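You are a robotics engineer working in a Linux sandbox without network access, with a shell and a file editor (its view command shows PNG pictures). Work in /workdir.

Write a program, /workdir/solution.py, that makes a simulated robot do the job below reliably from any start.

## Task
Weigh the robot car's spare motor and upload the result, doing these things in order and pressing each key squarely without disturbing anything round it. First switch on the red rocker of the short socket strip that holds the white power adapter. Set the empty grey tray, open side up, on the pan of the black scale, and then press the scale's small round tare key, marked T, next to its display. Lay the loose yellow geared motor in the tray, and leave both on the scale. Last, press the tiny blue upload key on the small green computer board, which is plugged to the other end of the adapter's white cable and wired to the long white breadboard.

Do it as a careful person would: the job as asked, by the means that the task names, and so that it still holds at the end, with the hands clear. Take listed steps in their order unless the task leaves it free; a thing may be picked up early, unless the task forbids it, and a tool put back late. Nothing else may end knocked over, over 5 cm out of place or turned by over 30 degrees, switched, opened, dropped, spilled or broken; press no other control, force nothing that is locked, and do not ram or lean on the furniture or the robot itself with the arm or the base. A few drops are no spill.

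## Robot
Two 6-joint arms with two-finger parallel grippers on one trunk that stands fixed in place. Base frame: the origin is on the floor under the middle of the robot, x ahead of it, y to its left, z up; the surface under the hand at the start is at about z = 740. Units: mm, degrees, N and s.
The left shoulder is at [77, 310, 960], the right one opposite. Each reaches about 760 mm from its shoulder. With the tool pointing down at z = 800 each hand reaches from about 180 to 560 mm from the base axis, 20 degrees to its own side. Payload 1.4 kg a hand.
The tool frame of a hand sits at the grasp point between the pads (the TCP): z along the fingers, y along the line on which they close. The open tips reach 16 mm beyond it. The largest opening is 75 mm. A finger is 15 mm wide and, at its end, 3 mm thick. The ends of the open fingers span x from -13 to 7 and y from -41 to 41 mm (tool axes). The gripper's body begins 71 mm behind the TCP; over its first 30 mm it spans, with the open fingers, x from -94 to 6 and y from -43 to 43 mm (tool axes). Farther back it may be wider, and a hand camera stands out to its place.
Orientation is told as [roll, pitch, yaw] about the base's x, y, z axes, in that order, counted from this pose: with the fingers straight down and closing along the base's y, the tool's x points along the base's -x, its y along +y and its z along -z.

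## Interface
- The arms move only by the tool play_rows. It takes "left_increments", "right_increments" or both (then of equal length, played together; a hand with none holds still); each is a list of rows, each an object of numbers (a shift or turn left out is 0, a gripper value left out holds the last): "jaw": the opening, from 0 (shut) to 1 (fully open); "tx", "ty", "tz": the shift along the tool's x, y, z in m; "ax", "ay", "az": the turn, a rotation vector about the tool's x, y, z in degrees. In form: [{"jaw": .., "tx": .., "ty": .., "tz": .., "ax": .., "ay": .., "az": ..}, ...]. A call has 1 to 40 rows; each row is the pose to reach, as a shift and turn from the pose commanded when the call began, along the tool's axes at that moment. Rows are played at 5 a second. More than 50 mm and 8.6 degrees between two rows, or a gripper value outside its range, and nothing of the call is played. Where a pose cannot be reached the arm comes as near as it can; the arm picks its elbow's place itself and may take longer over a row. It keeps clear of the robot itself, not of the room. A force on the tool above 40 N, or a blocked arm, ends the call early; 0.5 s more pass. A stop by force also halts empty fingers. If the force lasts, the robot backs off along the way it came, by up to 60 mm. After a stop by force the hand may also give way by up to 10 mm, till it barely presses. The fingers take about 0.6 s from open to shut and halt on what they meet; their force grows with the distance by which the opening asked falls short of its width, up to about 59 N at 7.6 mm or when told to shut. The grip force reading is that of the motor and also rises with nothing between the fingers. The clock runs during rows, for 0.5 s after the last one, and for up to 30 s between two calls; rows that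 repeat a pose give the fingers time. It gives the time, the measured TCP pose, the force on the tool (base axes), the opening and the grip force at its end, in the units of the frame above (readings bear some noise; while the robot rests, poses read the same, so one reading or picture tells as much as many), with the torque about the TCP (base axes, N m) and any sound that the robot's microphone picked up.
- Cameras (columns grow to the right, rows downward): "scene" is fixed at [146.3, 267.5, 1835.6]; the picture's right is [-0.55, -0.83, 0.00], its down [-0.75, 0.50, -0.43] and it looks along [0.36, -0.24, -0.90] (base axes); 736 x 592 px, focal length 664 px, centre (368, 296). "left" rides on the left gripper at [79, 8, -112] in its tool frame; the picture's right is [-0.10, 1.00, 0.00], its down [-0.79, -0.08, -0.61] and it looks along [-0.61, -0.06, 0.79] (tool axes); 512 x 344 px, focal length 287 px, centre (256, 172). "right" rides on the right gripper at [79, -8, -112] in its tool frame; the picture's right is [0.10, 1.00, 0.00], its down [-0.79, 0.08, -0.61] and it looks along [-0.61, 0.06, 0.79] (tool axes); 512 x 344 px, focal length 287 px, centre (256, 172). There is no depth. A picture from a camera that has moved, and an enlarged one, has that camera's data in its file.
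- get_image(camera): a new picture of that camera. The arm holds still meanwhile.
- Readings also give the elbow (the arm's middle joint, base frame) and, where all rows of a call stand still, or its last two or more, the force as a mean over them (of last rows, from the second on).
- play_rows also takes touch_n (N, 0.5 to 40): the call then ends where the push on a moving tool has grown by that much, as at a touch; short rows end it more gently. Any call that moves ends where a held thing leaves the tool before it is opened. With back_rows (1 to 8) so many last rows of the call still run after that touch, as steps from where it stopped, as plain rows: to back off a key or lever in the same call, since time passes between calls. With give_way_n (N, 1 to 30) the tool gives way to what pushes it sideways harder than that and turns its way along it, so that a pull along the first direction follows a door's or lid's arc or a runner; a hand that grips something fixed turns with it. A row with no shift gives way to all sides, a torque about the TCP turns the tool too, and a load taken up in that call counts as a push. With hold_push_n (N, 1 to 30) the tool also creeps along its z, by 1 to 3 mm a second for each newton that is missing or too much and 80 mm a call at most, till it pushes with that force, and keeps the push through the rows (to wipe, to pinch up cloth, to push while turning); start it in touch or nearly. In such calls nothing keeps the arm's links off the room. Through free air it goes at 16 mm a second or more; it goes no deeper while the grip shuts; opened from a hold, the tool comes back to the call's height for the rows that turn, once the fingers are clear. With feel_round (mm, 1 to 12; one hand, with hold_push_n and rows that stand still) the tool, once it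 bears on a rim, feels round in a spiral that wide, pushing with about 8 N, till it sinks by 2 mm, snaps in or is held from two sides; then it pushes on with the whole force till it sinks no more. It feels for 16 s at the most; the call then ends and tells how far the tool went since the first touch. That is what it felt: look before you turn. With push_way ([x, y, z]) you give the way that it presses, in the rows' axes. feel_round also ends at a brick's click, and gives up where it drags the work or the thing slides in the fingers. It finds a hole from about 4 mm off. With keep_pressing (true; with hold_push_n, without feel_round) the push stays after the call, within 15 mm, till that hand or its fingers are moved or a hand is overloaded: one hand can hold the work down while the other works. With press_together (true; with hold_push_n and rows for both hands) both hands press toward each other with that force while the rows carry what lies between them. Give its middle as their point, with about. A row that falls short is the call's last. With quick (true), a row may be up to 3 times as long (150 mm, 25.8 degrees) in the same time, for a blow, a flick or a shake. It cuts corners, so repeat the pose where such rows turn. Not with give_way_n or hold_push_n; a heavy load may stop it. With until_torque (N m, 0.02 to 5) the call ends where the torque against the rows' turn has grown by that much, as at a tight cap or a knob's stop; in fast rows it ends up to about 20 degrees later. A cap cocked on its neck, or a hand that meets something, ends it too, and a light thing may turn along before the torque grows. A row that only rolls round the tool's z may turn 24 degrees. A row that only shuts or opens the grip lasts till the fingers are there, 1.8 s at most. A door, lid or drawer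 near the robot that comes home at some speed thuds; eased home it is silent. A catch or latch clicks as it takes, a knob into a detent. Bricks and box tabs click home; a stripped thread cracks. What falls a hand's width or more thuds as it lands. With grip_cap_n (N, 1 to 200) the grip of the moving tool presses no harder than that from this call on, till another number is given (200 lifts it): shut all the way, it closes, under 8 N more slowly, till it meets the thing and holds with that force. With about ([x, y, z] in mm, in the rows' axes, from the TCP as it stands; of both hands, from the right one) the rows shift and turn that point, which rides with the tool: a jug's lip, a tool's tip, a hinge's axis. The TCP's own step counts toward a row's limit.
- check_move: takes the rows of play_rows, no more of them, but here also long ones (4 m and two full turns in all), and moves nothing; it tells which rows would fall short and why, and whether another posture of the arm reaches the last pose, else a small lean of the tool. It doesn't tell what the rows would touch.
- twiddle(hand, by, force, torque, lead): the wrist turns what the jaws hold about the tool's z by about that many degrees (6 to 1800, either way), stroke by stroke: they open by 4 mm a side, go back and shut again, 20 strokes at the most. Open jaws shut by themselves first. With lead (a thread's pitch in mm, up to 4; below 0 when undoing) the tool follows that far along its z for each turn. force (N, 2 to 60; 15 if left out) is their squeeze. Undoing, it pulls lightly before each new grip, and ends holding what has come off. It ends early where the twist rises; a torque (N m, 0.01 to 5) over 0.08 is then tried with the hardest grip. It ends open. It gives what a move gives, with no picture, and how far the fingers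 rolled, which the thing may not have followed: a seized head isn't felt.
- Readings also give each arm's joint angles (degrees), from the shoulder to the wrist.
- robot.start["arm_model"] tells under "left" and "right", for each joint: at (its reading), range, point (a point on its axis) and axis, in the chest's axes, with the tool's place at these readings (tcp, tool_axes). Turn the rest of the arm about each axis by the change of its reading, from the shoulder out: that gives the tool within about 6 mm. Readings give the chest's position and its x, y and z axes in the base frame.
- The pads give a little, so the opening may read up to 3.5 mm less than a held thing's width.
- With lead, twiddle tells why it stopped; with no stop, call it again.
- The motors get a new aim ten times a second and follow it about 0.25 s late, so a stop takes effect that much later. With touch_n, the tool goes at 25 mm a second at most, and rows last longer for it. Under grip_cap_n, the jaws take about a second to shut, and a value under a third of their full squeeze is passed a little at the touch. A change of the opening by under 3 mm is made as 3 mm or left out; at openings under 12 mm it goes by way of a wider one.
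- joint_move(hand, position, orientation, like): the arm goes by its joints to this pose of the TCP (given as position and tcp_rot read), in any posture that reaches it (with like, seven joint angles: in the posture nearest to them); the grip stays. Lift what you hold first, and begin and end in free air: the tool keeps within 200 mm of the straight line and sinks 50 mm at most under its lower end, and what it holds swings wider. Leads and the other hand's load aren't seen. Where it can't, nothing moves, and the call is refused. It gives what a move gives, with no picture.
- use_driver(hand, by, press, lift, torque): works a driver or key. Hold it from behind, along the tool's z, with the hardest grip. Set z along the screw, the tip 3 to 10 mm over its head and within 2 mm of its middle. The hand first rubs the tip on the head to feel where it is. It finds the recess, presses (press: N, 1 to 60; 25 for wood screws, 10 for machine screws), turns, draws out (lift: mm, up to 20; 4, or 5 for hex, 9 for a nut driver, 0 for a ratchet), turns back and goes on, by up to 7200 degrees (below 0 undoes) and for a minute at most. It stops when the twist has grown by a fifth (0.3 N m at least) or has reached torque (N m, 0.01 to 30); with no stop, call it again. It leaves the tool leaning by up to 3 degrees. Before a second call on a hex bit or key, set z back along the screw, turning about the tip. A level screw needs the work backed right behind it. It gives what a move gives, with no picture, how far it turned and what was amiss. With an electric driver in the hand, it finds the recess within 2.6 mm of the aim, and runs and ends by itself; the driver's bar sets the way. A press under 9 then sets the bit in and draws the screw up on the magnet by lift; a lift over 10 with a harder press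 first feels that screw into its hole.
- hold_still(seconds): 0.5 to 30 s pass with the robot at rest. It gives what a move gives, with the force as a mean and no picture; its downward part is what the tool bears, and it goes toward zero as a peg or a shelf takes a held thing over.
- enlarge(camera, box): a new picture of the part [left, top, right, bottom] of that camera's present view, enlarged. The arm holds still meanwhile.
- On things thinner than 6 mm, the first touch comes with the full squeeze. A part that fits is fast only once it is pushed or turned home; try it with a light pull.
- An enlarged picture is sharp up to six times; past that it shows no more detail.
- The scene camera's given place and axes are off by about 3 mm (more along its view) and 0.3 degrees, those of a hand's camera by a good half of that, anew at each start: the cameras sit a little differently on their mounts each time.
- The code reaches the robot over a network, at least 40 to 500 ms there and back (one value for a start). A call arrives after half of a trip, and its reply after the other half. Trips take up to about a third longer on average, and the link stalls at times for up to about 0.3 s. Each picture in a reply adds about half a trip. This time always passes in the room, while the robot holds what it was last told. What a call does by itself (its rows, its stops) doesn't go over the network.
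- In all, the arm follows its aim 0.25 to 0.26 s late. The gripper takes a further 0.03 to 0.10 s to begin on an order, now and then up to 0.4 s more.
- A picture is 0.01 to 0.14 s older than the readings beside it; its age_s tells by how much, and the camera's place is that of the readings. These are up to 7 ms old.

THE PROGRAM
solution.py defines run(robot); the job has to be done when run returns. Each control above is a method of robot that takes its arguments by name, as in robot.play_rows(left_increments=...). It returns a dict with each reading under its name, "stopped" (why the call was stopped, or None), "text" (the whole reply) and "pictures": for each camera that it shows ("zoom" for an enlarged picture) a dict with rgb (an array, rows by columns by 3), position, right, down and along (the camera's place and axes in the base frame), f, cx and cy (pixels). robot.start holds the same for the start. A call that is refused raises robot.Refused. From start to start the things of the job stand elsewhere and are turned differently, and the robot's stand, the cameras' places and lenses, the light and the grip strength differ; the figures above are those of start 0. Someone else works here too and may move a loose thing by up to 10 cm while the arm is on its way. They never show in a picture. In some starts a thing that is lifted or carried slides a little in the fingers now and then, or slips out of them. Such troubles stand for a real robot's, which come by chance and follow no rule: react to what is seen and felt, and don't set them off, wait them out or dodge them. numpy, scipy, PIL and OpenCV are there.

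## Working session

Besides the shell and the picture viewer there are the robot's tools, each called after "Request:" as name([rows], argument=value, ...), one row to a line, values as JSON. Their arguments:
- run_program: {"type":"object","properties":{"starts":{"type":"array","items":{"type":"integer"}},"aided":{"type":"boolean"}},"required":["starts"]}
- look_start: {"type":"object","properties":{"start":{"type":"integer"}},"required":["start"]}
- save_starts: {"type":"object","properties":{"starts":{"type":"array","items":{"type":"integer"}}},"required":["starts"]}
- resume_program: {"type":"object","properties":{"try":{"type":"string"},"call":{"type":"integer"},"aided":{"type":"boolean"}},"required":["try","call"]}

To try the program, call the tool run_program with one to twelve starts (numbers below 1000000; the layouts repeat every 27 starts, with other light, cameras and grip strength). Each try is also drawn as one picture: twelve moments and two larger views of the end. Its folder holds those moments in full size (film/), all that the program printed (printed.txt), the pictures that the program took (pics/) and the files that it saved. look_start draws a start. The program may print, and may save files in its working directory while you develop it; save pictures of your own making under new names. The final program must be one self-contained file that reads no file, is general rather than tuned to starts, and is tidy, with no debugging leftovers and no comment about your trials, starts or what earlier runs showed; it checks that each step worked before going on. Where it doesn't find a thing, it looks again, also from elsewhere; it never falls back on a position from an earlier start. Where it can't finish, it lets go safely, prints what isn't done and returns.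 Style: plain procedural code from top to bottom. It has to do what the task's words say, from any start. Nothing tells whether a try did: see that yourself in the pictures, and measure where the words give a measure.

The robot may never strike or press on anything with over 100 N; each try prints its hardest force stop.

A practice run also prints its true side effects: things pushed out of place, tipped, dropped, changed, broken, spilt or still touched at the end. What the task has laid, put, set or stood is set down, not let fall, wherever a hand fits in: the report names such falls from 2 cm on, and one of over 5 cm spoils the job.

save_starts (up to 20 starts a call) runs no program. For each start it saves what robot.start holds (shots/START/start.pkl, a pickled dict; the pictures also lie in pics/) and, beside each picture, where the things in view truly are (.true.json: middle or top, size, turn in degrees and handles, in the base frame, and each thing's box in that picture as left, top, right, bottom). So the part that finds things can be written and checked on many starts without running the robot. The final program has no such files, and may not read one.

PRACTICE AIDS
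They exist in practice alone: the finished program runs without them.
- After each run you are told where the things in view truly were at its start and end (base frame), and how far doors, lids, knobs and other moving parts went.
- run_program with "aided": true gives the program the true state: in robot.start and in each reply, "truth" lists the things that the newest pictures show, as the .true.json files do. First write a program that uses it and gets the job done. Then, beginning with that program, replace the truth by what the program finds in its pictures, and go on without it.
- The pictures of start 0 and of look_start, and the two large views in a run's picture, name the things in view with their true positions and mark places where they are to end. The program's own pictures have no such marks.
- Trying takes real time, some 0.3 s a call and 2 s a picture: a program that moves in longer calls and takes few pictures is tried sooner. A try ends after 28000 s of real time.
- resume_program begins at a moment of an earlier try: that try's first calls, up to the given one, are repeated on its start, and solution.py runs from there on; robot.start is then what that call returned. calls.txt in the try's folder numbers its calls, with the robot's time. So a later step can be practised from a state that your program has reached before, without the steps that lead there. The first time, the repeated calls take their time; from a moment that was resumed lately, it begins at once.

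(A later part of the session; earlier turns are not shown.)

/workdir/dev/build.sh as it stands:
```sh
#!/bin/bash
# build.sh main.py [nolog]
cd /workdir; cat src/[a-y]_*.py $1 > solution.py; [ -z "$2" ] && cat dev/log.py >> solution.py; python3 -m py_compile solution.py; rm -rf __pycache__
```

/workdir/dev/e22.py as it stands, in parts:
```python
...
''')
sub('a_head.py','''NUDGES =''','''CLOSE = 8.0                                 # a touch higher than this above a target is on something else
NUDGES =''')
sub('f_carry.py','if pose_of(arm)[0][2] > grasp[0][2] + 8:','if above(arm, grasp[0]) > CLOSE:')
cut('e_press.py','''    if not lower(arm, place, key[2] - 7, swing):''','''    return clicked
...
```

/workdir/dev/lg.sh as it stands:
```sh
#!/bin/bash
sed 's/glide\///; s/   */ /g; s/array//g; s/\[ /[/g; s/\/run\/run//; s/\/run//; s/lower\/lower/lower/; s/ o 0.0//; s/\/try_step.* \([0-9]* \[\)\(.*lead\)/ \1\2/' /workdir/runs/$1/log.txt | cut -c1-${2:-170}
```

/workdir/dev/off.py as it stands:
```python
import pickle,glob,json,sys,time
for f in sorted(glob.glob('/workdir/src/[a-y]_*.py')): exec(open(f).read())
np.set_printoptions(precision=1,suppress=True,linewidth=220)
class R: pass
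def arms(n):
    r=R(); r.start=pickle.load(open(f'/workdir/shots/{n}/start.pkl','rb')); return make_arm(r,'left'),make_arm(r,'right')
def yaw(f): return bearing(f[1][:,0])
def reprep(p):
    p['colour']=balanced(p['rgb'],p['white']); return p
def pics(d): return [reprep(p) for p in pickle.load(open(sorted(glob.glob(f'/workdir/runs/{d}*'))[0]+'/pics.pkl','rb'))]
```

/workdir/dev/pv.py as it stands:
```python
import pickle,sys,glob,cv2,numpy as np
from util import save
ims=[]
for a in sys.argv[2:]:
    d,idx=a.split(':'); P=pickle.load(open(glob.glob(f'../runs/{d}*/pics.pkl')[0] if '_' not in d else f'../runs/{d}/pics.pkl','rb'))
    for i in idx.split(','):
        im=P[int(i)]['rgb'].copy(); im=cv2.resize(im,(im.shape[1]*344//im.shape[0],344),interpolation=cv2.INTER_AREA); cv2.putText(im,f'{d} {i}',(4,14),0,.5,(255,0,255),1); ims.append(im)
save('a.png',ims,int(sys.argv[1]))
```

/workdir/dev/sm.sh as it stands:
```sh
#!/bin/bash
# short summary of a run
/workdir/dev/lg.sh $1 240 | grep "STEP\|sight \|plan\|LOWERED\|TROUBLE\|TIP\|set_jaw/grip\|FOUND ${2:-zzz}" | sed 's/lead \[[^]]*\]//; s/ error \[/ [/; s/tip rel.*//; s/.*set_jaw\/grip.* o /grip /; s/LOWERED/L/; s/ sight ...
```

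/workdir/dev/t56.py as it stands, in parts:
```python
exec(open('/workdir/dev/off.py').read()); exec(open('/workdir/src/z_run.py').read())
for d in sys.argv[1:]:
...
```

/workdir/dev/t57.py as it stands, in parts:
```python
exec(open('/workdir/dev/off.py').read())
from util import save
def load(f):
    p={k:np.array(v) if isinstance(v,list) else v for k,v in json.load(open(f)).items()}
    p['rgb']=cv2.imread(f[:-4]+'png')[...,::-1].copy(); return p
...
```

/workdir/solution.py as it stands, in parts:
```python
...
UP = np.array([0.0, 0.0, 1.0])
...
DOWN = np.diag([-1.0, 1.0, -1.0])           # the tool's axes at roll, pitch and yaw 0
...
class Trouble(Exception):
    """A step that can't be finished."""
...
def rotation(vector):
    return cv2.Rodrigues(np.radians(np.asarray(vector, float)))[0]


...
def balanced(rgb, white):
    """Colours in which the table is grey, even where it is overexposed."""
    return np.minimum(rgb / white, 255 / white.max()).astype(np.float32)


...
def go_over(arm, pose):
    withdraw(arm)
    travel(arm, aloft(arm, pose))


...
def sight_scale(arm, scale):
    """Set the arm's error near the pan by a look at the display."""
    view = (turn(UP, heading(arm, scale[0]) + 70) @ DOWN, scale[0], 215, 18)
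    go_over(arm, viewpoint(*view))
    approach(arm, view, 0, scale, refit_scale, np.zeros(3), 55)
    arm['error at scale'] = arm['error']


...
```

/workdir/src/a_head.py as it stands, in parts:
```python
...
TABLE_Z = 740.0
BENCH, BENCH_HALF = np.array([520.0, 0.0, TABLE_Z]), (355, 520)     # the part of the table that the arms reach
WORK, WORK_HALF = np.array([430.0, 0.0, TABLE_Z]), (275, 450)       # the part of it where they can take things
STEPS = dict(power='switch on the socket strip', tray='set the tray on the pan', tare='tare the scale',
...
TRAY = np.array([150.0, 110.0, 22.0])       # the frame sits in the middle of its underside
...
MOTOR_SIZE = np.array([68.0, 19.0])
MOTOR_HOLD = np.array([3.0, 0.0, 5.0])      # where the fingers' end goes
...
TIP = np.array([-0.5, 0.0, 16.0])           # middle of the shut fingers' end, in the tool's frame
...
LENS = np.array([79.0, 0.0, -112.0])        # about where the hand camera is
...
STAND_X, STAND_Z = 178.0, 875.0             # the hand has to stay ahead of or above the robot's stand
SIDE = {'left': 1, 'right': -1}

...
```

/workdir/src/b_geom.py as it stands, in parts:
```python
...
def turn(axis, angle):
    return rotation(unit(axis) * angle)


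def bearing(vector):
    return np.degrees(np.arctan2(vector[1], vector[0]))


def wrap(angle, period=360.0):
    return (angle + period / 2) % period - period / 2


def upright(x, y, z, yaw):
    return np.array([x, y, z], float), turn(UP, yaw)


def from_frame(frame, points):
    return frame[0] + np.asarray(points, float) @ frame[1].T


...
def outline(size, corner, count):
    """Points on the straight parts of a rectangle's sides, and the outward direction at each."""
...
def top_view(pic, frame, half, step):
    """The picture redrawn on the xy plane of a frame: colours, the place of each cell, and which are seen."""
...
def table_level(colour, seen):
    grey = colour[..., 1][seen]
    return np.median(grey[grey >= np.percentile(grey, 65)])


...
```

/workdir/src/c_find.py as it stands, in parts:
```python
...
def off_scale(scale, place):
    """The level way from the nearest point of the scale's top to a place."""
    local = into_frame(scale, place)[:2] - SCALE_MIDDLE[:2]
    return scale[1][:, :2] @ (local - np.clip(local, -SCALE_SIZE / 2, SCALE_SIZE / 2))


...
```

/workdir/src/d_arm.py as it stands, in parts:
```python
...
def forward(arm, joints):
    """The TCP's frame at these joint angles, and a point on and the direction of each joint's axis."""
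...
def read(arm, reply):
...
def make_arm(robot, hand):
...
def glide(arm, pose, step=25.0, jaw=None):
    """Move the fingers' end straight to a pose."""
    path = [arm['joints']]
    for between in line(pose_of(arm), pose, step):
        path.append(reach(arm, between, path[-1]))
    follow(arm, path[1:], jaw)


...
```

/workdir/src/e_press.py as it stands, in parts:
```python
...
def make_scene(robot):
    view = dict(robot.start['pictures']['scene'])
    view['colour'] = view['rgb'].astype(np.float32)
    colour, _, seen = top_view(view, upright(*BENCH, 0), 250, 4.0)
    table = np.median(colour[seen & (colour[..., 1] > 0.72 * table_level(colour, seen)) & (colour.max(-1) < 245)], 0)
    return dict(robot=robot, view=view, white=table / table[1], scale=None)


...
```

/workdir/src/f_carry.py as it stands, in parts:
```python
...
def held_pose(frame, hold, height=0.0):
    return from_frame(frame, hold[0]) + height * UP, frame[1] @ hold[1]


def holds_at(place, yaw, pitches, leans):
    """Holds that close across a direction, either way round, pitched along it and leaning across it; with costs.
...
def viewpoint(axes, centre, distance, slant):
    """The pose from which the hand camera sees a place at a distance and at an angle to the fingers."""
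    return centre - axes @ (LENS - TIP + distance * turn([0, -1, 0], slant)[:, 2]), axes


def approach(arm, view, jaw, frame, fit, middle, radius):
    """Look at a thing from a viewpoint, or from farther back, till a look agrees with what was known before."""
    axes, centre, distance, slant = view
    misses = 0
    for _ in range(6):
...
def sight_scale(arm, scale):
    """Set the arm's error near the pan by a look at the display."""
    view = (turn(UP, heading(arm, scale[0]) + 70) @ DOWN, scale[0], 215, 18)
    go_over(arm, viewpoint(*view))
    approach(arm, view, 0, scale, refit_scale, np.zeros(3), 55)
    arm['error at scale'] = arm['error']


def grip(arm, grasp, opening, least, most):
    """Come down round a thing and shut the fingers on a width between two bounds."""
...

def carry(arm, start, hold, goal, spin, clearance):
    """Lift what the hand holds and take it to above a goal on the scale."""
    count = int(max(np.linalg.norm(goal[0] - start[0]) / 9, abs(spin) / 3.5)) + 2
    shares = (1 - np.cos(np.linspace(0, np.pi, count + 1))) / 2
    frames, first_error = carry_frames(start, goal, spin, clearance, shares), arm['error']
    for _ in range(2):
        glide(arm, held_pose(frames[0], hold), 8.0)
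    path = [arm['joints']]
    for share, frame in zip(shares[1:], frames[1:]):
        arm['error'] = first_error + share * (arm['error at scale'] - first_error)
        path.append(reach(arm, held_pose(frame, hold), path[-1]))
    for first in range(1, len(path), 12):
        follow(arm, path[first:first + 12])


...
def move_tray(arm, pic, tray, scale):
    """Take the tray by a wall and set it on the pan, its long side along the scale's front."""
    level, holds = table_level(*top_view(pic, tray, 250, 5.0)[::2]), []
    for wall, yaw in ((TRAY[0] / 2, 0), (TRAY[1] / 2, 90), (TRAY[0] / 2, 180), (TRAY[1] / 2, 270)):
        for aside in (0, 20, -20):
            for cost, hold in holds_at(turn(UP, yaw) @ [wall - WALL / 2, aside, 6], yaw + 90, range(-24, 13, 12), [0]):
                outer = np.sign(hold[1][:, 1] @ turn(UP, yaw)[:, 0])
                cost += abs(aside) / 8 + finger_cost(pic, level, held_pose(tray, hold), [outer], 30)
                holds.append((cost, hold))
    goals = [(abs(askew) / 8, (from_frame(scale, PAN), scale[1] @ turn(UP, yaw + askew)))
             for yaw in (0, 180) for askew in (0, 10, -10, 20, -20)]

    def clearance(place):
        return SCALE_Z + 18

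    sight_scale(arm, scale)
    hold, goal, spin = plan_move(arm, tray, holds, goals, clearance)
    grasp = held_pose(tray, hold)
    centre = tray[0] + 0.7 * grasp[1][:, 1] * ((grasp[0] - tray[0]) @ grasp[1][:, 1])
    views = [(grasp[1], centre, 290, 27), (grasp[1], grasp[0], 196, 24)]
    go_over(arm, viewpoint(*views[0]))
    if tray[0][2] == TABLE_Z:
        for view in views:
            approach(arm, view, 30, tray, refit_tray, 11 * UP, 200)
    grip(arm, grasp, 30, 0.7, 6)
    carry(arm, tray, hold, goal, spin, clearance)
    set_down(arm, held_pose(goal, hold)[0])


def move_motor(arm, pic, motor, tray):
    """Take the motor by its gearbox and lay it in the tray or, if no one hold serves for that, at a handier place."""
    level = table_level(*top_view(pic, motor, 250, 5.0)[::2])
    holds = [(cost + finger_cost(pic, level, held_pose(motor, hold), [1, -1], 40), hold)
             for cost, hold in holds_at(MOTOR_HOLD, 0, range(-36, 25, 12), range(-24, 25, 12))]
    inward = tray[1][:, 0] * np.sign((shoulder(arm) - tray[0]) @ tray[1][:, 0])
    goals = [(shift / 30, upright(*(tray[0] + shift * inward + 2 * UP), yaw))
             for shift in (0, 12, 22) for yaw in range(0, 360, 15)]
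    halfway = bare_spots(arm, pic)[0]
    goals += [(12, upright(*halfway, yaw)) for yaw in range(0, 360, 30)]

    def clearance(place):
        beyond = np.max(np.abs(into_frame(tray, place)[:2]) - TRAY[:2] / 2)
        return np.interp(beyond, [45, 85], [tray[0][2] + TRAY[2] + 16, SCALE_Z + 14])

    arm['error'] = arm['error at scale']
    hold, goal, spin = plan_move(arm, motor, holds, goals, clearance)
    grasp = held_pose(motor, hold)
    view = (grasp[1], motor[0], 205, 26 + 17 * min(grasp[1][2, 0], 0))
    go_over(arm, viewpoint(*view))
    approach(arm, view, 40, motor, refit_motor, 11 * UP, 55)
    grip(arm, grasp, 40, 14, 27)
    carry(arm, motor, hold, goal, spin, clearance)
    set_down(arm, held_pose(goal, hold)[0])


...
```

View /workdir/dev/a.png

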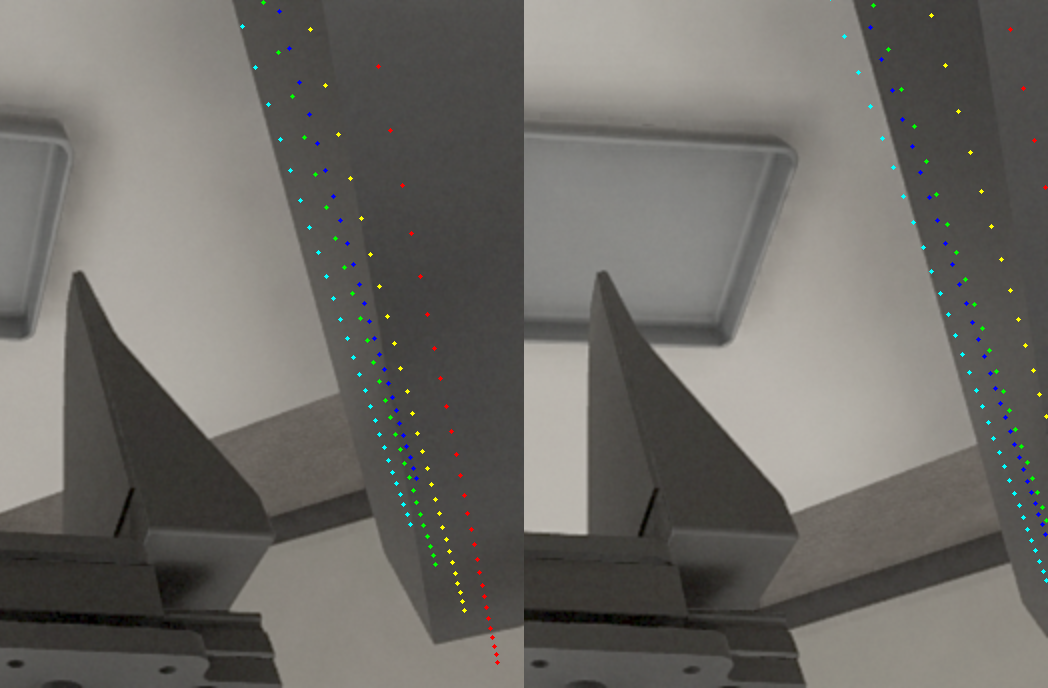

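```bash
cd /workdir/dev; cat ed.py; python3 - <<'E'
def sub(p,old,new):
    p='/workdir/src/'+p; s=open(p).read(); assert s.count(old)==1,(p,old,s.count(old)); open(p,'w').write(s.replace(old,new))
sub('a_head.py',"WORK, WORK_HALF = np.array([430.0, 0.0, TABLE_Z]), (275, 450)","WORK, WORK_HALF = np.array([415.0, 0.0, TABLE_Z]), (290, 450)")
sub('f_carry.py','''    """The pose from which the hand camera sees a place at a distance and at an angle to the fingers."""
    return centre - axes @ (LENS - TIP + distance * turn([0, -1, 0], slant)[:, 2]), axes
''','''    """The pose from which the hand camera sees a place at a distance and at an angle to the fingers.

    The camera stays ahead of the robot's stand, which would hide the place.
    """
    lens = centre - distance * axes @ turn([0, -1, 0], slant)[:, 2]
    lens[0] = max(lens[0], STAND_X + 15)
    return lens - axes @ (LENS - TIP), axes
''')
sub('f_carry.py','''def carry(arm, start''','''def draw_out(arm, frame, size, hold):
    """Slide what the hand holds out from under the robot's stand, if it lies there.  Returns its new frame."""
    shift = STAND_X - from_frame(frame, outline(size, 3, 2)[0])[:, 0].min()
    if shift > 0:
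        frame = (frame[0] + [shift, 0, 0], frame[1])
        glide(arm, held_pose(frame, hold, 4), 8.0)
    return frame


def carry(arm, start''')
sub('f_carry.py',"    carry(arm, tray, hold, goal, spin, clearance)","    carry(arm, draw_out(arm, tray, TRAY, hold), hold, goal, spin, clearance)")
sub('f_carry.py',"    carry(arm, motor, hold, goal, spin, clearance)","    carry(arm, draw_out(arm, motor, MOTOR_SIZE, hold), hold, goal, spin, clearance)")
sub('f_carry.py','''    """Take the motor by its gearbox and lay it in the tray or, if no one hold serves for that, at a handier place."""
    level = table_level(*top_view(pic, motor, 250, 5.0)[::2])
    holds = [(cost + finger_cost(pic, level, held_pose(motor, hold), [1, -1], 40), hold)
             for cost, hold in holds_at(MOTOR_HOLD, 0, range(-36, 25, 12), range(-24, 25, 12))]
''','''    """Take the motor by its gearbox and lay it in the tray or, if no one hold serves for that, at a handier place.

    Close to the robot's stand the fingers may have to come down askew; they turn the motor into line as they shut.
    """
    level = table_level(*top_view(pic, motor, 250, 5.0)[::2])
    holds = [(cost + abs(askew) / 3 + finger_cost(pic, level, held_pose(motor, hold), [1, -1], 40), hold)
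             for askew in ((0,) if motor[0][0] > STAND_X + 70 else (0, 20, -20, 40, -40, 60, -60))
             for cost, hold in holds_at(MOTOR_HOLD, askew, range(-36, 25, 12), range(-24, 25, 12))]
''')
sub('f_carry.py','''    grasp = held_pose(motor, hold)
    view =''','''    grasp, opening = held_pose(motor, hold), 40 + 40 * abs(hold[1][0, 1])
    view =''')
sub('f_carry.py',"    grip(arm, grasp, 40, 14, 27)","    grip(arm, grasp, opening, 14, 27)")
E
cat > t59.py <<'E'
exec(open('/workdir/dev/off.py').read()); exec(open('/workdir/src/z_run.py').read())
from multiprocessing import Pool
cv2.setNumThreads(1)
r=R(); r.start=pickle.load(open('../shots/26/start.pkl','rb')); scene=make_scene(r); pic=reprep(dict(scene['view'],white=scene['white'],slack=(.1,.1),owner=scene))
arm=make_arm(r,'right'); arm['error']=arm['error at scale']=np.array([[4.,5,0],[1,1,0]])
finger_cost=lambda *a:0; bare_spots=lambda *a:[np.array([370.,-200,740])]; sight_scale=lambda *a:None
class Done(Exception): pass
_pm=plan_move
def plan_move(*a): raise Done(_pm(*a))
scale=upright(540,-156,758,0); tray=upright(540,-52,758,0)
def one(a):
    kind,x,y,w=a; t=time.time()
    try: move_motor(arm,pic,upright(x,y,740,w),tray) if kind=='m' else move_tray(arm,pic,upright(x,y,740,w),scale)
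    except Trouble: return '  ----   '
    except Done as d:
        h,g,s=d.args[0]; ax=h[1]; ask=wrap(bearing(ax[:,1])-90,180)
        return ('%3.0f/%3.0f/%2.0f'%(ask,np.degrees(np.arcsin(ax[2,0])),abs(np.degrees(np.arcsin(ax[2,1]))))+('h' if g[0][2]==740 else ' ')) if kind=='m' else '%3.0f,%3.0f/%2.0f'%(h[0][0],h[0][1],np.degrees(np.arcsin(ax[2,0])))
kind=sys.argv[1]; ws=range(0,360,45) if kind=='m' else range(0,180,30)
with Pool(2) as P:
  for x in eval(sys.argv[2]):
    for y in eval(sys.argv[3]): print(x,'%4d'%y,'|'.join(P.map(one,[(kind,x,y,w) for w in ws])),flush=True)
E
time python3 t59.py m 170,200 -60,-140,-220,-300; time python3 t59.py t 170,200 130,50,-30,-130
```

```text
def sub(path, old, new, count=1):
    path='/workdir/src/'+path if '/' not in path else path
    s=open(path).read(); assert old in s, (path, old); open(path,'w').write(s.replace(old,new,count))
def cut(path, a, b, new):
    path='/workdir/src/'+path if '/' not in path else path
    s=open(path).read(); i=s.index(a); j=s.index(b,i) if b else len(s); open(path,'w').write(s[:i]+new+s[j:])
170  -60   0/ 24/ 0 |-40/ 24/ 0 |  ----   | 40/ 24/ 0 |  0/ 24/ 0 |-40/ 24/ 0 |  ----   | 40/ 24/ 0 
170 -140   0/ 24/ 0 |-40/ 24/ 0 |  ----   | 40/ 24/ 0 |  0/ 24/ 0 |-40/ 24/ 0 |  ----   | 40/ 24/ 0 
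170 -220   0/ 24/ 0 |-40/ 24/ 0 |  ----   | 40/ 24/ 0 |  0/ 24/ 0 |-40/ 24/ 0 |  ----   | 40/ 24/ 0 
170 -300   0/ 24/ 0 |-40/ 24/ 0 |  ----   | 40/ 24/ 0 |  0/ 24/ 0 |-40/ 24/ 0 |  ----   | 40/ 24/ 0 
200  -60   0/ 12/ 0 |-20/ 12/ 0 |-20/ 11/24 | 20/ 24/ 0 |  0/ 12/ 0 |  0/ 23/12 |-20/ 11/24 | 20/ 12/ 0 
200 -140   0/ 12/ 0 |-20/ 12/ 0 |-20/ 11/24 |  0/ 23/12 |  0/ 12/ 0 |  0/ 23/12 |-20/ 11/24 | 20/ 12/ 0 
200 -220   0/ 12/ 0 |-20/ 12/ 0 |-20/ 11/24 |  0/ 23/12 |  0/ 12/ 0 |  0/ 23/12 |-20/ 11/24 | 20/ 12/ 0 
200 -300   0/ 12/ 0 |-20/ 12/ 0 |-20/ 11/24 |  0/ 23/12 |  0/ 12/ 0 |  0/ 23/12 |-20/ 11/24 | 20/ 12/ 0 
170  130  74,  0/ 0|  ----   |  ----   |-74,-20/12|-74,  0/12|  ----   
170   50  74,  0/ 0|  ----   | 74,  0/12|-74,-20/12|-74,  0/12|-74,  0/12
170  -30  74,  0/ 0| 74,  0/12| 74,  0/12|-74,-20/12|-74,  0/12|-74,  0/12
170 -130  74,  0/ 0| 74,  0/12| 74,  0/12|-74,-20/12|-74,  0/12|-74,  0/12
200  130  74,  0/-12| 74,-20/-12|  ----   | -0,-54/-12|-74,  0/12|-74,  0/ 0
200   50  74,  0/ 0| 74,-20/-12| 74, 20/12| -0,-54/-12|-74,  0/12|-74,  0/ 0
200  -30  74,  0/ 0| 74,  0/ 0| 74,  0/12| -0,-54/-12|-74,  0/12|-74,  0/ 0
200 -130  74,  0/ 0| 74,  0/ 0| 74,  0/12| -0,-54/-12|-74,  0/12|-74,  0/ 0
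real	0m18.865s
user	0m35.360s
sys	0m0.202s

real	0m10.466s
user	0m19.406s
sys	0m0.128s
```

```bash
cd /workdir/dev; cat > t60.py <<'E'
exec(open('/workdir/dev/t59.py').read().split("scale=upright")[0])
L=[]
for n in range(27):
    T={t['name']:t for c in ('scene','right','left') for t in json.load(open(f'../shots/{n}/pics/000_{c}.true.json'))['things']}
    L.append(T)
def one(i):
    rng=np.random.default_rng(i); T=L[i%27]; kind=sys.argv[1]; pan=np.array(T['kitchen scale pan top']['centre'])
    name='geared motor' if kind=='m' else 'grey recycling tray'
    if name not in T: return None
    t=T[name]; a=rng.uniform(0,6.283); p=np.array(t['centre'][:2])+rng.uniform(50,100)*np.array([np.cos(a),np.sin(a)]); w=t['yaw']+(90+rng.uniform(-40,40) if kind=='m' else rng.uniform(-20,20))
    f=upright(*p,740,w); scale=upright(pan[0],pan[1]-104,758,0)
    if min(np.linalg.norm(off_scale(scale,q)) for q in from_frame(f,outline(MOTOR_SIZE if kind=='m' else TRAY,0,5)[0]))<5: return None
    arm['error']=arm['error at scale']=np.array([rng.normal([2,6,0],5),rng.normal(0,2,3)])
    try: move_motor(arm,pic,f,upright(*pan,0)) if kind=='m' else move_tray(arm,pic,f,scale)
    except Trouble: return '%.0f,%.0f/%.0f@%.0f'%(*p,wrap(w,180),pan[1])
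    except Done: return ''
with Pool(2) as P: o=[x for x in P.map(one,range(int(sys.argv[2]))) if x is not None]
print(len(o),sum(map(bool,o)),' '.join(x for x in o if x))
E
time python3 t60.py t 540; time python3 t60.py m 270
```

```text
multiprocessing.pool.RemoteTraceback: 
"""
Traceback (most recent call last):
  File "/workdir/dev/t60.py", line 7, in one
    rng=np.random.default_rng(i); T=L[i%27]; kind=sys.argv[1]; pan=np.array(T['kitchen scale pan top']['centre'])
                                                                            ~^^^^^^^^^^^^^^^^^^^^^^^^^
KeyError: 'kitchen scale pan top'
"""

The above exception was the direct cause of the following exception:

Traceback (most recent call last):
  File "/workdir/dev/t60.py", line 17, in <module>
    with Pool(2) as P: o=[x for x in P.map(one,range(int(sys.argv[2]))) if x is not None]
                                     ~~~~~^^^^^^^^^^^^^^^^^^^^^^^^^^^^^
KeyError: 'kitchen scale pan top'

real	0m0.794s
user	0m0.857s
sys	0m0.130s
multiprocessing.pool.RemoteTraceback: 
"""
Traceback (most recent call last):
  File "/workdir/dev/t60.py", line 7, in one
    rng=np.random.default_rng(i); T=L[i%27]; kind=sys.argv[1]; pan=np.array(T['kitchen scale pan top']['centre'])
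                                                                            ~^^^^^^^^^^^^^^^^^^^^^^^^^
KeyError: 'kitchen scale pan top'
"""

The above exception was the direct cause of the following exception:

Traceback (most recent call last):
  File "/workdir/dev/t60.py", line 17, in <module>
    with Pool(2) as P: o=[x for x in P.map(one,range(int(sys.argv[2]))) if x is not None]
                                     ~~~~~^^^^^^^^^^^^^^^^^^^^^^^^^^^^^
KeyError: 'kitchen scale pan top'

real	0m0.738s
user	0m0.847s
sys	0m0.100s
```

```bash
cd /workdir/dev; python3 - <<'E'
s=open('t60.py').read()
s=s.replace("    T={t['name']:t for c in ('scene','right','left') for t in json.load(open(f'../shots/{n}/pics/000_{c}.true.json'))['things']}","    T={t['name']:t for m in range(n,160,27) for c in ('scene','right','left') for f in glob.glob(f'../shots/{m}/pics/000_{c}.true.json') for t in json.load(open(f))['things']}")
s=s.replace("pan=np.array(T['kitchen scale pan top']['centre'])","pan=np.r_[np.array(T['kitchen scale tare button']['centre'][:2])+[-55,104],758]")
open('t60.py','w').write(s)
E
time python3 t60.py t 540 2>&1 | tail -3; time python3 t60.py m 270 2>&1 | tail -3
```

```text
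446 10 185,68/56@-2 204,25/56@-2 175,38/65@-2 183,-77/-89@-52 166,36/-55@-52 176,2/72@-52 165,-59/-85@-2 163,106/84@-2 188,61/66@-2 189,42/51@-2
255 7 159,-249/-73@-52 131,-186/54@-2 131,-220/18@-2 156,-216/-24@-52 151,-260/-37@-52 162,-191/-29@-52 162,-265/-30@-52
real	3m41.473s
user	6m50.913s
sys	0m0.271s

real	5m56.615s
user	11m41.080s
sys	0m0.209s
```

```bash
cd /workdir/dev; python3 - <<'E'
from ed import sub
sub('f_carry.py','''    """Take the tray by a wall and set it on the pan, its long side along the scale's front."""
''','''    """Take the tray by a wall and set it on the pan, its long side along the scale's front.

    If no hold serves for that close to the robot's stand, the tray is only brought forward.
    """
''')
sub('f_carry.py','''             for yaw in (0, 180) for askew in (0, 10, -10, 20, -20)]
''','''             for yaw in (0, 180) for askew in (0, 10, -10, 20, -20)]
    if tray[0][0] < CRAMPED_X:
        goals.append((20, (np.r_[CRAMPED_X + 30, tray[0][1:]], tray[1])))
''')
sub('f_carry.py',"((0,) if motor[0][0] > STAND_X + 70 else (0, 20, -20, 40, -40, 60, -60))","(range(-60, 61, 20) if motor[0][0] < CRAMPED_X else [0])")
sub('a_head.py',"SIDE = {","CRAMPED_X = 245.0                           # few holds reach a thing that is closer to the stand than this\nSIDE = {")
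E
cd ..; dev/build.sh src/z_run.py; sed -n '160,163p' runs/041_start242/calls.txt | cut -c1-120;  sed -n '77,81p' runs/041_start52018/calls.txt | cut -c1-120
```

```text
77 95.2 s play_rows
78 96.5 s hold_still
79 96.6 s enlarge
80 98.2 s play_rows
81 99.5 s hold_still
```

```bash
cd /workdir; grep -n get_image runs/041_start242/calls.txt | head -8;  grep get_image runs/041_start52018/calls.txt | head -5
```

```text
2:2 2.2 s get_image
38:38 58.6 s get_image
91:91 153.0 s get_image
120:120 201.7 s get_image
133:133 226.8 s get_image
134:134 230.7 s get_image
135:135 234.8 s get_image
136:136 239.0 s get_image
2 1.6 s get_image
35 38.9 s get_image
67 79.4 s get_image
84 101.7 s get_image
101 124.0 s get_image
```

Request:
resume_program(try="041_start242", call=133)

```text
start 242: the program crashed; ended at 227 s after 0 calls; force stops 0; side effects: none; picture: runs/042_start242/film.png
truly, at the start (base frame, mm): short socket rail switch middle [619.0, 235.0, 784.0], turned to -12.0 degrees (shut -12.0, open 12.0); grey recycling tray middle [347.0, -23.0, 751.0], turned -90.0 degrees; kitchen scale pan top [540.0, -52.0, 758.0], turned 0.0 degrees; kitchen scale tare button middle [595.0, -156.0, 759.0], slid to -0.0 (shut 0.0, open 2.0); geared motor middle [291.0, -150.0, 751.0], turned 156.0 degrees; grey recycling tray floor top [347.0, -23.0, 742.0], turned -90.0 degrees; marker pen middle [430.0, -340.0, 749.0], turned -70.0 degrees; kitchen scale middle [540.0, -70.0, 749.0], turned 0.0 degrees
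truly, at the end (base frame, mm): short socket rail switch middle [621.0, 235.0, 784.0], turned to 12.0 degrees (shut -12.0, open 12.0); grey recycling tray middle [545.0, -54.0, 769.0], turned 0.0 degrees; kitchen scale pan top [540.0, -52.0, 758.0], turned 0.0 degrees; kitchen scale tare button middle [595.0, -156.0, 759.0], slid to -0.0 (shut 0.0, open 2.0); geared motor middle [199.0, -137.0, 751.0], turned -169.0 degrees; grey recycling tray floor top [545.0, -54.0, 760.0], turned 0.0 degrees; pliers middle [427.0, -520.0, 748.0], turned -98.0 degrees; marker pen middle [430.0, -340.0, 749.0], turned -70.0 degrees; insulating tape middle [490.0, -690.0, 749.0], turned -90.0 degrees; empty tape core middle [435.0, -755.0, 749.0], turned -90.0 degrees
truly, parts that move: short socket rail switch turns from -12 (shut) to 12 (open) degrees: -12 at the start, -12 to 12 on the way, 12 at the end; kitchen scale tare button slides from 0 (shut) to 2 (open) mm: -0 at the start, -0 to 2 on the way, -0 at the end
Traceback (most recent call last):
  File "solution.py", line 1438, in run
    try: _run(robot)
         ~~~~^^^^^^^
  File "solution.py", line 1366, in run
    arms = [make_arm(robot, hand) for hand in SIDE]
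            ~~~~~~~~^^^^^^^^^^^^^
  File "solution.py", line 608, in make_arm
    pic = robot.start['pictures'][hand]
          ~~~~~~~~~~~~~~~~~~~~~~~^^^^^^
KeyError: 'left'
```

Request:
resume_program(try="041_start52018", call=67)

```text
start 52018: the program crashed; ended at 79 s after 0 calls; force stops 0; side effects: none; picture: runs/043_start52018/film.png
truly, at the start (base frame, mm): short socket rail switch middle [619.0, 235.0, 784.0], turned to -12.0 degrees (shut -12.0, open 12.0); grey recycling tray middle [256.0, -37.0, 751.0], turned -91.0 degrees; kitchen scale pan top [540.0, -52.0, 758.0], turned 0.0 degrees; kitchen scale tare button middle [595.0, -156.0, 759.0], slid to -0.0 (shut 0.0, open 2.0); geared motor middle [224.0, -220.0, 751.0], turned -131.0 degrees; grey recycling tray floor top [256.0, -37.0, 742.0], turned -91.0 degrees; marker pen middle [430.0, -340.0, 749.0], turned -70.0 degrees; kitchen scale middle [540.0, -70.0, 749.0], turned 0.0 degrees
truly, at the end (base frame, mm): short socket rail switch middle [621.0, 235.0, 784.0], turned to 12.0 degrees (shut -12.0, open 12.0); grey recycling tray middle [199.0, -23.0, 751.0], turned -91.0 degrees; kitchen scale pan top [540.0, -52.0, 758.0], turned 0.0 degrees; kitchen scale tare button middle [595.0, -156.0, 759.0], slid to -0.0 (shut 0.0, open 2.0); geared motor middle [224.0, -220.0, 751.0], turned -131.0 degrees; grey recycling tray floor top [199.0, -23.0, 742.0], turned -91.0 degrees; pliers middle [427.0, -520.0, 748.0], turned -98.0 degrees; marker pen middle [430.0, -340.0, 749.0], turned -70.0 degrees; insulating tape middle [490.0, -690.0, 749.0], turned -90.0 degrees; empty tape core middle [435.0, -755.0, 749.0], turned -90.0 degrees
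truly, parts that move: short socket rail switch turns from -12 (shut) to 12 (open) degrees: -12 at the start, -12 to 12 on the way, 12 at the end; kitchen scale tare button slides from 0 (shut) to 2 (open) mm: -0 at the start, -0 to -0 on the way, -0 at the end
Traceback (most recent call last):
  File "solution.py", line 1438, in run
    try: _run(robot)
         ~~~~^^^^^^^
  File "solution.py", line 1366, in run
    arms = [make_arm(robot, hand) for hand in SIDE]
            ~~~~~~~~^^^^^^^^^^^^^
  File "solution.py", line 608, in make_arm
    pic = robot.start['pictures'][hand]
          ~~~~~~~~~~~~~~~~~~~~~~~^^^^^^
KeyError: 'left'
```

```bash
cd /workdir; for d in $(ls runs | tail -2); do echo $d; dev/sm.sh $d | cut -c1-700; done
```

```text
042_start242

043_start52018
```

```bash
cd /workdir; cat > dev/hack_resume.py <<'E'

# ---- dev: resume shim
_run2=run
def run(robot):
    global switch_on, tare, survey
    st=dict(robot.start); st['pictures']=dict(st['pictures'])
    for c in ('left','right','scene'): st['pictures'][c]=robot.get_image(camera=c)['pictures'][c]
    if 'arm_model' not in st: st['arm_model']=pickle.load(open('/workdir/shots/0/start.pkl','rb'))['arm_model']
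    robot.start=st
    switch_on=lambda *a:True
    _sv=survey
    def survey(arms,scene,done):
        pic=_sv(arms,scene,done)
        if BARE and not scene.get('hacked'):
            scene['bare']=dict(pic,colour=balanced(cv2.imread(BARE)[...,::-1],scene['white'])); scene['hacked']=1
        return pic
    if BARE:
        def tare(arm,scene): sight_scale(arm,scene['scale']); return True
    _run2(robot)
E
dev/build.sh src/z_run.py; cat dev/hack_resume.py >> solution.py; cp runs/041_start242/pics/002_scene.png bare242.png; echo "BARE='/workdir/bare242.png'" >> solution.py
```

```text
(no output)
```

Request:
resume_program(try="041_start242", call=133)

```text
start 242: the program ran to its end; ended at 381 s after 88 calls; force stops 0; side effects: none; picture: runs/044_start242/film.png
truly, at the start (base frame, mm): short socket rail switch middle [619.0, 235.0, 784.0], turned to -12.0 degrees (shut -12.0, open 12.0); grey recycling tray middle [347.0, -23.0, 751.0], turned -90.0 degrees; kitchen scale pan top [540.0, -52.0, 758.0], turned 0.0 degrees; kitchen scale tare button middle [595.0, -156.0, 759.0], slid to -0.0 (shut 0.0, open 2.0); geared motor middle [291.0, -150.0, 751.0], turned 156.0 degrees; grey recycling tray floor top [347.0, -23.0, 742.0], turned -90.0 degrees; marker pen middle [430.0, -340.0, 749.0], turned -70.0 degrees; kitchen scale middle [540.0, -70.0, 749.0], turned 0.0 degrees
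truly, at the end (base frame, mm): short socket rail switch middle [621.0, 235.0, 784.0], turned to 12.0 degrees (shut -12.0, open 12.0); grey recycling tray middle [550.0, -54.0, 769.0], turned 0.0 degrees; kitchen scale pan top [540.0, -52.0, 758.0], turned 0.0 degrees; kitchen scale tare button middle [595.0, -156.0, 759.0], slid to -0.0 (shut 0.0, open 2.0); geared motor middle [556.0, -57.0, 773.0], turned 5.0 degrees; grey recycling tray floor top [550.0, -54.0, 760.0], turned 0.0 degrees; pliers middle [427.0, -520.0, 748.0], turned -98.0 degrees; marker pen middle [430.0, -340.0, 749.0], turned -70.0 degrees; insulating tape middle [490.0, -690.0, 749.0], turned -90.0 degrees; empty tape core middle [435.0, -755.0, 749.0], turned -90.0 degrees
truly, parts that move: short socket rail switch turns from -12 (shut) to 12 (open) degrees: -12 at the start, -12 to 12 on the way, 12 at the end; kitchen scale tare button slides from 0 (shut) to 2 (open) mm: -0 at the start, -0 to -0 on the way, -0 at the end; upload button slides from 0 (shut) to 1 (open) mm: -0 at the start, -0 to 1 on the way, -0 at the end
The motor is weighed and the result uploaded.
```

```bash
cd /workdir; echo "BARE=None" >> solution.py
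```

```text
(no output)
```

Request:
resume_program(try="041_start52018", call=67)

```text
start 52018: the program ran to its end; ended at 285 s after 161 calls; force stops 0; side effects: none; picture: runs/045_start52018/film.png
truly, at the start (base frame, mm): short socket rail switch middle [619.0, 235.0, 784.0], turned to -12.0 degrees (shut -12.0, open 12.0); grey recycling tray middle [256.0, -37.0, 751.0], turned -91.0 degrees; kitchen scale pan top [540.0, -52.0, 758.0], turned 0.0 degrees; kitchen scale tare button middle [595.0, -156.0, 759.0], slid to -0.0 (shut 0.0, open 2.0); geared motor middle [224.0, -220.0, 751.0], turned -131.0 degrees; grey recycling tray floor top [256.0, -37.0, 742.0], turned -91.0 degrees; marker pen middle [430.0, -340.0, 749.0], turned -70.0 degrees; kitchen scale middle [540.0, -70.0, 749.0], turned 0.0 degrees
truly, at the end (base frame, mm): short socket rail switch middle [621.0, 235.0, 784.0], turned to 12.0 degrees (shut -12.0, open 12.0); grey recycling tray middle [539.0, -57.0, 769.0], turned -172.0 degrees; kitchen scale pan top [540.0, -52.0, 758.0], turned 0.0 degrees; kitchen scale tare button middle [595.0, -156.0, 759.0], slid to -0.0 (shut 0.0, open 2.0); geared motor middle [513.0, -69.0, 773.0], turned -166.0 degrees; grey recycling tray floor top [539.0, -57.0, 760.0], turned -172.0 degrees; pliers middle [427.0, -520.0, 748.0], turned -98.0 degrees; marker pen middle [430.0, -340.0, 749.0], turned -70.0 degrees; insulating tape middle [490.0, -690.0, 749.0], turned -90.0 degrees; empty tape core middle [435.0, -755.0, 749.0], turned -90.0 degrees
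truly, parts that move: short socket rail switch turns from -12 (shut) to 12 (open) degrees: -12 at the start, -12 to 12 on the way, 12 at the end; kitchen scale tare button slides from 0 (shut) to 2 (open) mm: -0 at the start, -0 to 2 on the way, -0 at the end; upload button slides from 0 (shut) to 1 (open) mm: -0 at the start, -0 to 1 on the way, -0 at the end
The motor is weighed and the result uploaded.
```

```bash
cd /workdir; cp dev/final_v2.py solution.py; for d in $(ls runs | tail -2); do echo $d; dev/sm.sh $d | cut -c1-700; done
```

```text
044_start242

STEP power|
STEP tare| TIP right [-0.3 0.4 16.3]|s 6.2 [-2.4 -3.5 -4.6 -1.1 3. 0.5] |s 1.5 [-1.8 -4.8 -5.1 -1.2 3.6 0.7] |
STEP motor| plan [197.7 -135.1 740. ] -82 [3. 0. 9.] y [-0.3 0.9 -0.4] z [-0.1 -0.4 -0.9] goal [540. -55. 760.] 75 spin 157 0.5s|s 2.9 [0.6 -6.5 -5.1 -1.3 3.6 4.1] | L False [-1.7 -1.1 -0.1]|grip 18.1 | L True [4.6 1. 12.9]|
STEP upload|s 10.8 [-2. 0.8 -14.4 0.9 3.8 1.6] |s 2.5 [-1. -1.3 -13.4 1.2 4. 1.4] | L True [-0.4 -0.1 -2.8]|
045_start52018

STEP power|
STEP tray| TIP right [0.9 -1.3 15.8]|s 9.7 [4.9 8.2 -1.3 -0.7 -1.4 2.4] |s 0.7 [4.8 7.8 -1.8 -0.6 -1.6 2.4] | plan [202.5 -22.5 740. ] 88 [-73.5 0. 6. ] y [1. -0. 0.] z [0. 0.2 -1. ] goal [544.7 -51.9 758. ] 10 spin -78 0.7s|s 3.5 [1.5 7.1 -0.7 0.7 -3. 1.7] |s 2.3 [2.6 5.7 -2.2 1.3 -2.6 1.7] | L False [-1.4 -1.1 -0. ]|grip 2.3 | L True [0.9 0.4 -2.4]|
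STEP tare|s 4.0 [4. 4.9 0.8 -0.6 -1.7 2.3] |s 0.7 [4.3 4.3 0.7 -0.3 -1.5 2.3] | L True [-0.8 -0.2 -2.2]|
STEP motor| plan [227.4 -219.4 740. ] -42 [3. 0. 5.] y [0. 1. 0.] z [-0.2 0. -1. ] goal [520.7 -60.6 760. ] -75 spin -33 1.1s|s 6.0 [6.5 2.8 1.1 -0.8 -1.9 2. ] |s 0.5 [6.6 2.5 0.7 -1. -2.1 1.8] | L False [-4.5 -0.2 0.1]|grip 17.6 | L True [1.7 1.6 -3. ]|
STEP upload|s 6.6 [5. 3.1 2.8 -0.3 -0.8 2.4] |s 1.2 [4.1 2.4 3.4 -0.9 -1. 2.2] | L True [-0.8 0. -1. ]|
```

```bash
cd /workdir/dev; ./lg.sh 044_start242 130 | grep -B9 -A4 "LOWERED True .4.6" | cut -c1-130; ./lg.sh 044_start242 | grep -A1 LOWERED | grep pic | tr '\n' ' '; python3 - <<'E'
exec(open('/workdir/dev/off.py').read())
print([(i,p['cam'],round(p.get('opening',-1))) for i,p in enumerate(pics('044_start242'))])
E
```

```text
301.8 r creep/lower 2 [-1.1 -0.3 29.5] lead [-0.08 0.96 -0.38 0.07 0.26 -0.2 ] F [-3.4 -1.3 1.9] o 17.8 
303.3 r creep/lower 2 [-1.8 -0.8 20.8] lead [-0.09 0.74 0.17 -0.3 0.38 -0.13] F [-0.4 0.8 1.4] o 17.8 
304.6 r creep/lower 2 [-2. -0.5 15. ] lead [-0.13 0.75 0.39 -0.72 0.51 -0.18] F [-2.4 -1.9 2. ] o 17.8 
306.1 r creep/lower 2 [0.7 1. 14.9] lead [-0.25 0.98 0.69 -0.85 0.08 -0.14] F [-4.8 -3.2 2.6] o 17.8 
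307.6 r creep/lower 2 [4.2 -0.2 14.9] lead [-0.1 1.51 0.39 -0.03 -0.36 0.1 ] F [1.3 0.5 3.2] o 17.8 
309.0 r creep/lower 2 [4.6 -0.2 14.3] lead [-0.09 1.84 0.74 -0.2 -1.2 0.05] F [-7.8 -5.1 5.1] o 17.8 
310.4 r creep/lower 2 [4.7 0.3 13.9] lead [-0.1 2.06 1.42 -0.17 -1.94 0.19] F [-2.7 -1.5 5.5] o 17.8 
311.9 r creep/lower 2 [4.6 0.9 13.3] lead [-0.19 2.48 1.49 0.66 -2.78 0.37] F [2.4 3.9 7.1] o 17.8 
313.3 r creep/lower 2 [4.6 1. 12.9] lead [-0.2 2.85 1.73 0.89 -3.39 0.36] F [1. 1.3 7.2] o 17.8 
 LOWERED True [4.6 1. 12.9]
 pic 8
315.5 r set_down/move_motor 2 [6.6 1.8 16. ] lead [-0.28 0.9 0.33 -0.15 -0.31 -0.09] F [1. 1.4 3.7] o 17.8 
317.1 r set_jaw/set_down/move_motor/ 2 [5.8 -0.2 13.7] lead [-0.19 0.85 -0.1 0.02 -0.34 -0.12] F [0.6 0.2 1.9] o 23.8 
318.7 r set_jaw/set_down/move_motor/ 2 [5.3 -0.6 12.5] lead [-0.17 0.69 0.01 -0.16 -0.29 -0.16] F [0.4 0.4 -0.1] o 35.8 
 pic 7  pic 8  pic 15 [(0, 'scene', -1), (1, 'scene', -1), (2, 'right', 45), (3, 'right', 0), (4, 'right', 0), (5, 'scene', -1), (6, 'right', 40), (7, 'right', 52), (8, 'right', 18), (9, 'scene', -1), (10, 'scene', -1), (11, 'scene', -1), (12, 'scene', -1), (13, 'right', 0), (14, 'right', 0), (15, 'right', 0), (16, 'scene', -1), (17, 'scene', -1)]
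```

```bash
cd /workdir/dev; python3 pv.py 3 044_start242:7,8,10
```

```text
(no output)
```

View /workdir/dev/a.png

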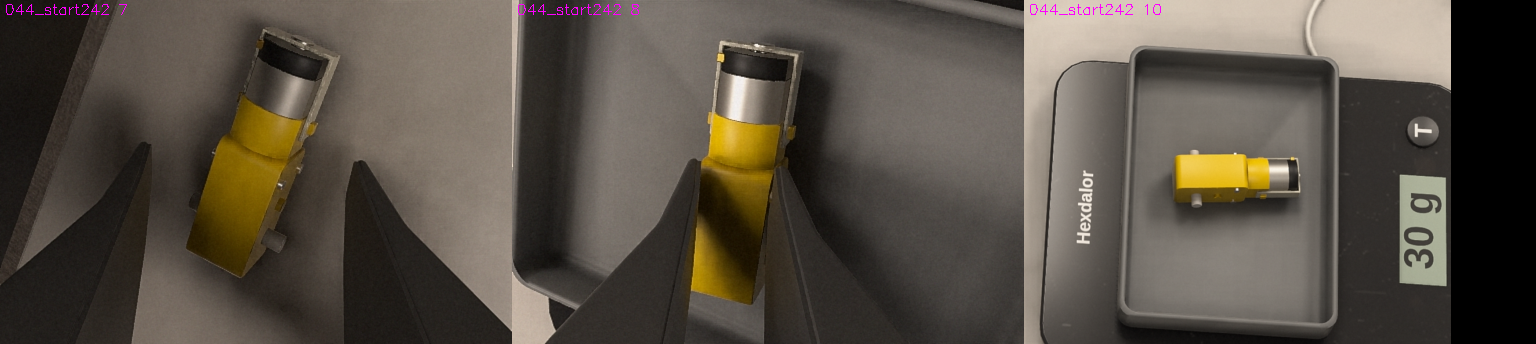

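```bash
cd /workdir; cat > dev/hack_shove.py <<'E'

# ---- dev: shove the things toward the stand first
SHOVE={'tray':195,'motor':183}
def shove(arm,frame,size,x,jaw,pitch):
    front=from_frame(frame,outline(size,3,30)[0]); front=front[np.abs(front[:,1]-frame[0][1])<jaw/2+4][:,0].max()
    axes=rotation([0,pitch,0])@DOWN; a=np.array([front+25,frame[0][1],750.]); b=a-[18+min(frame[0][0]-x,100),0,0]
    go_over(arm,(a,axes)); glide(arm,(a+40*UP,axes),jaw=jaw); glide(arm,(a,axes),8.); glide(arm,(a,axes),8.); glide(arm,(b,axes),6.); glide(arm,(b+[20,0,0],axes),8.)
    raise Trouble('dev shove')
_mt,_mm=move_tray,move_motor
def move_tray(arm,pic,tray,scale):
    if 'tray' in SHOVE and tray[0][0]<290: sight_scale(arm,scale); shove(arm,tray,TRAY,SHOVE.pop('tray'),0,12)
    _mt(arm,pic,tray,scale)
def move_motor(arm,pic,motor,tray):
    if 'motor' in SHOVE and motor[0][0]<290: shove(arm,motor,MOTOR_SIZE,SHOVE.pop('motor'),0,24)
    _mm(arm,pic,motor,tray)
switch_on=lambda *a:True
upload=lambda *a:True
def tare(arm,scene): return True
E
dev/build.sh src/z_run.py; cat dev/hack_shove.py >> solution.py; rm -f bare242.png
```

```text
(no output)
```

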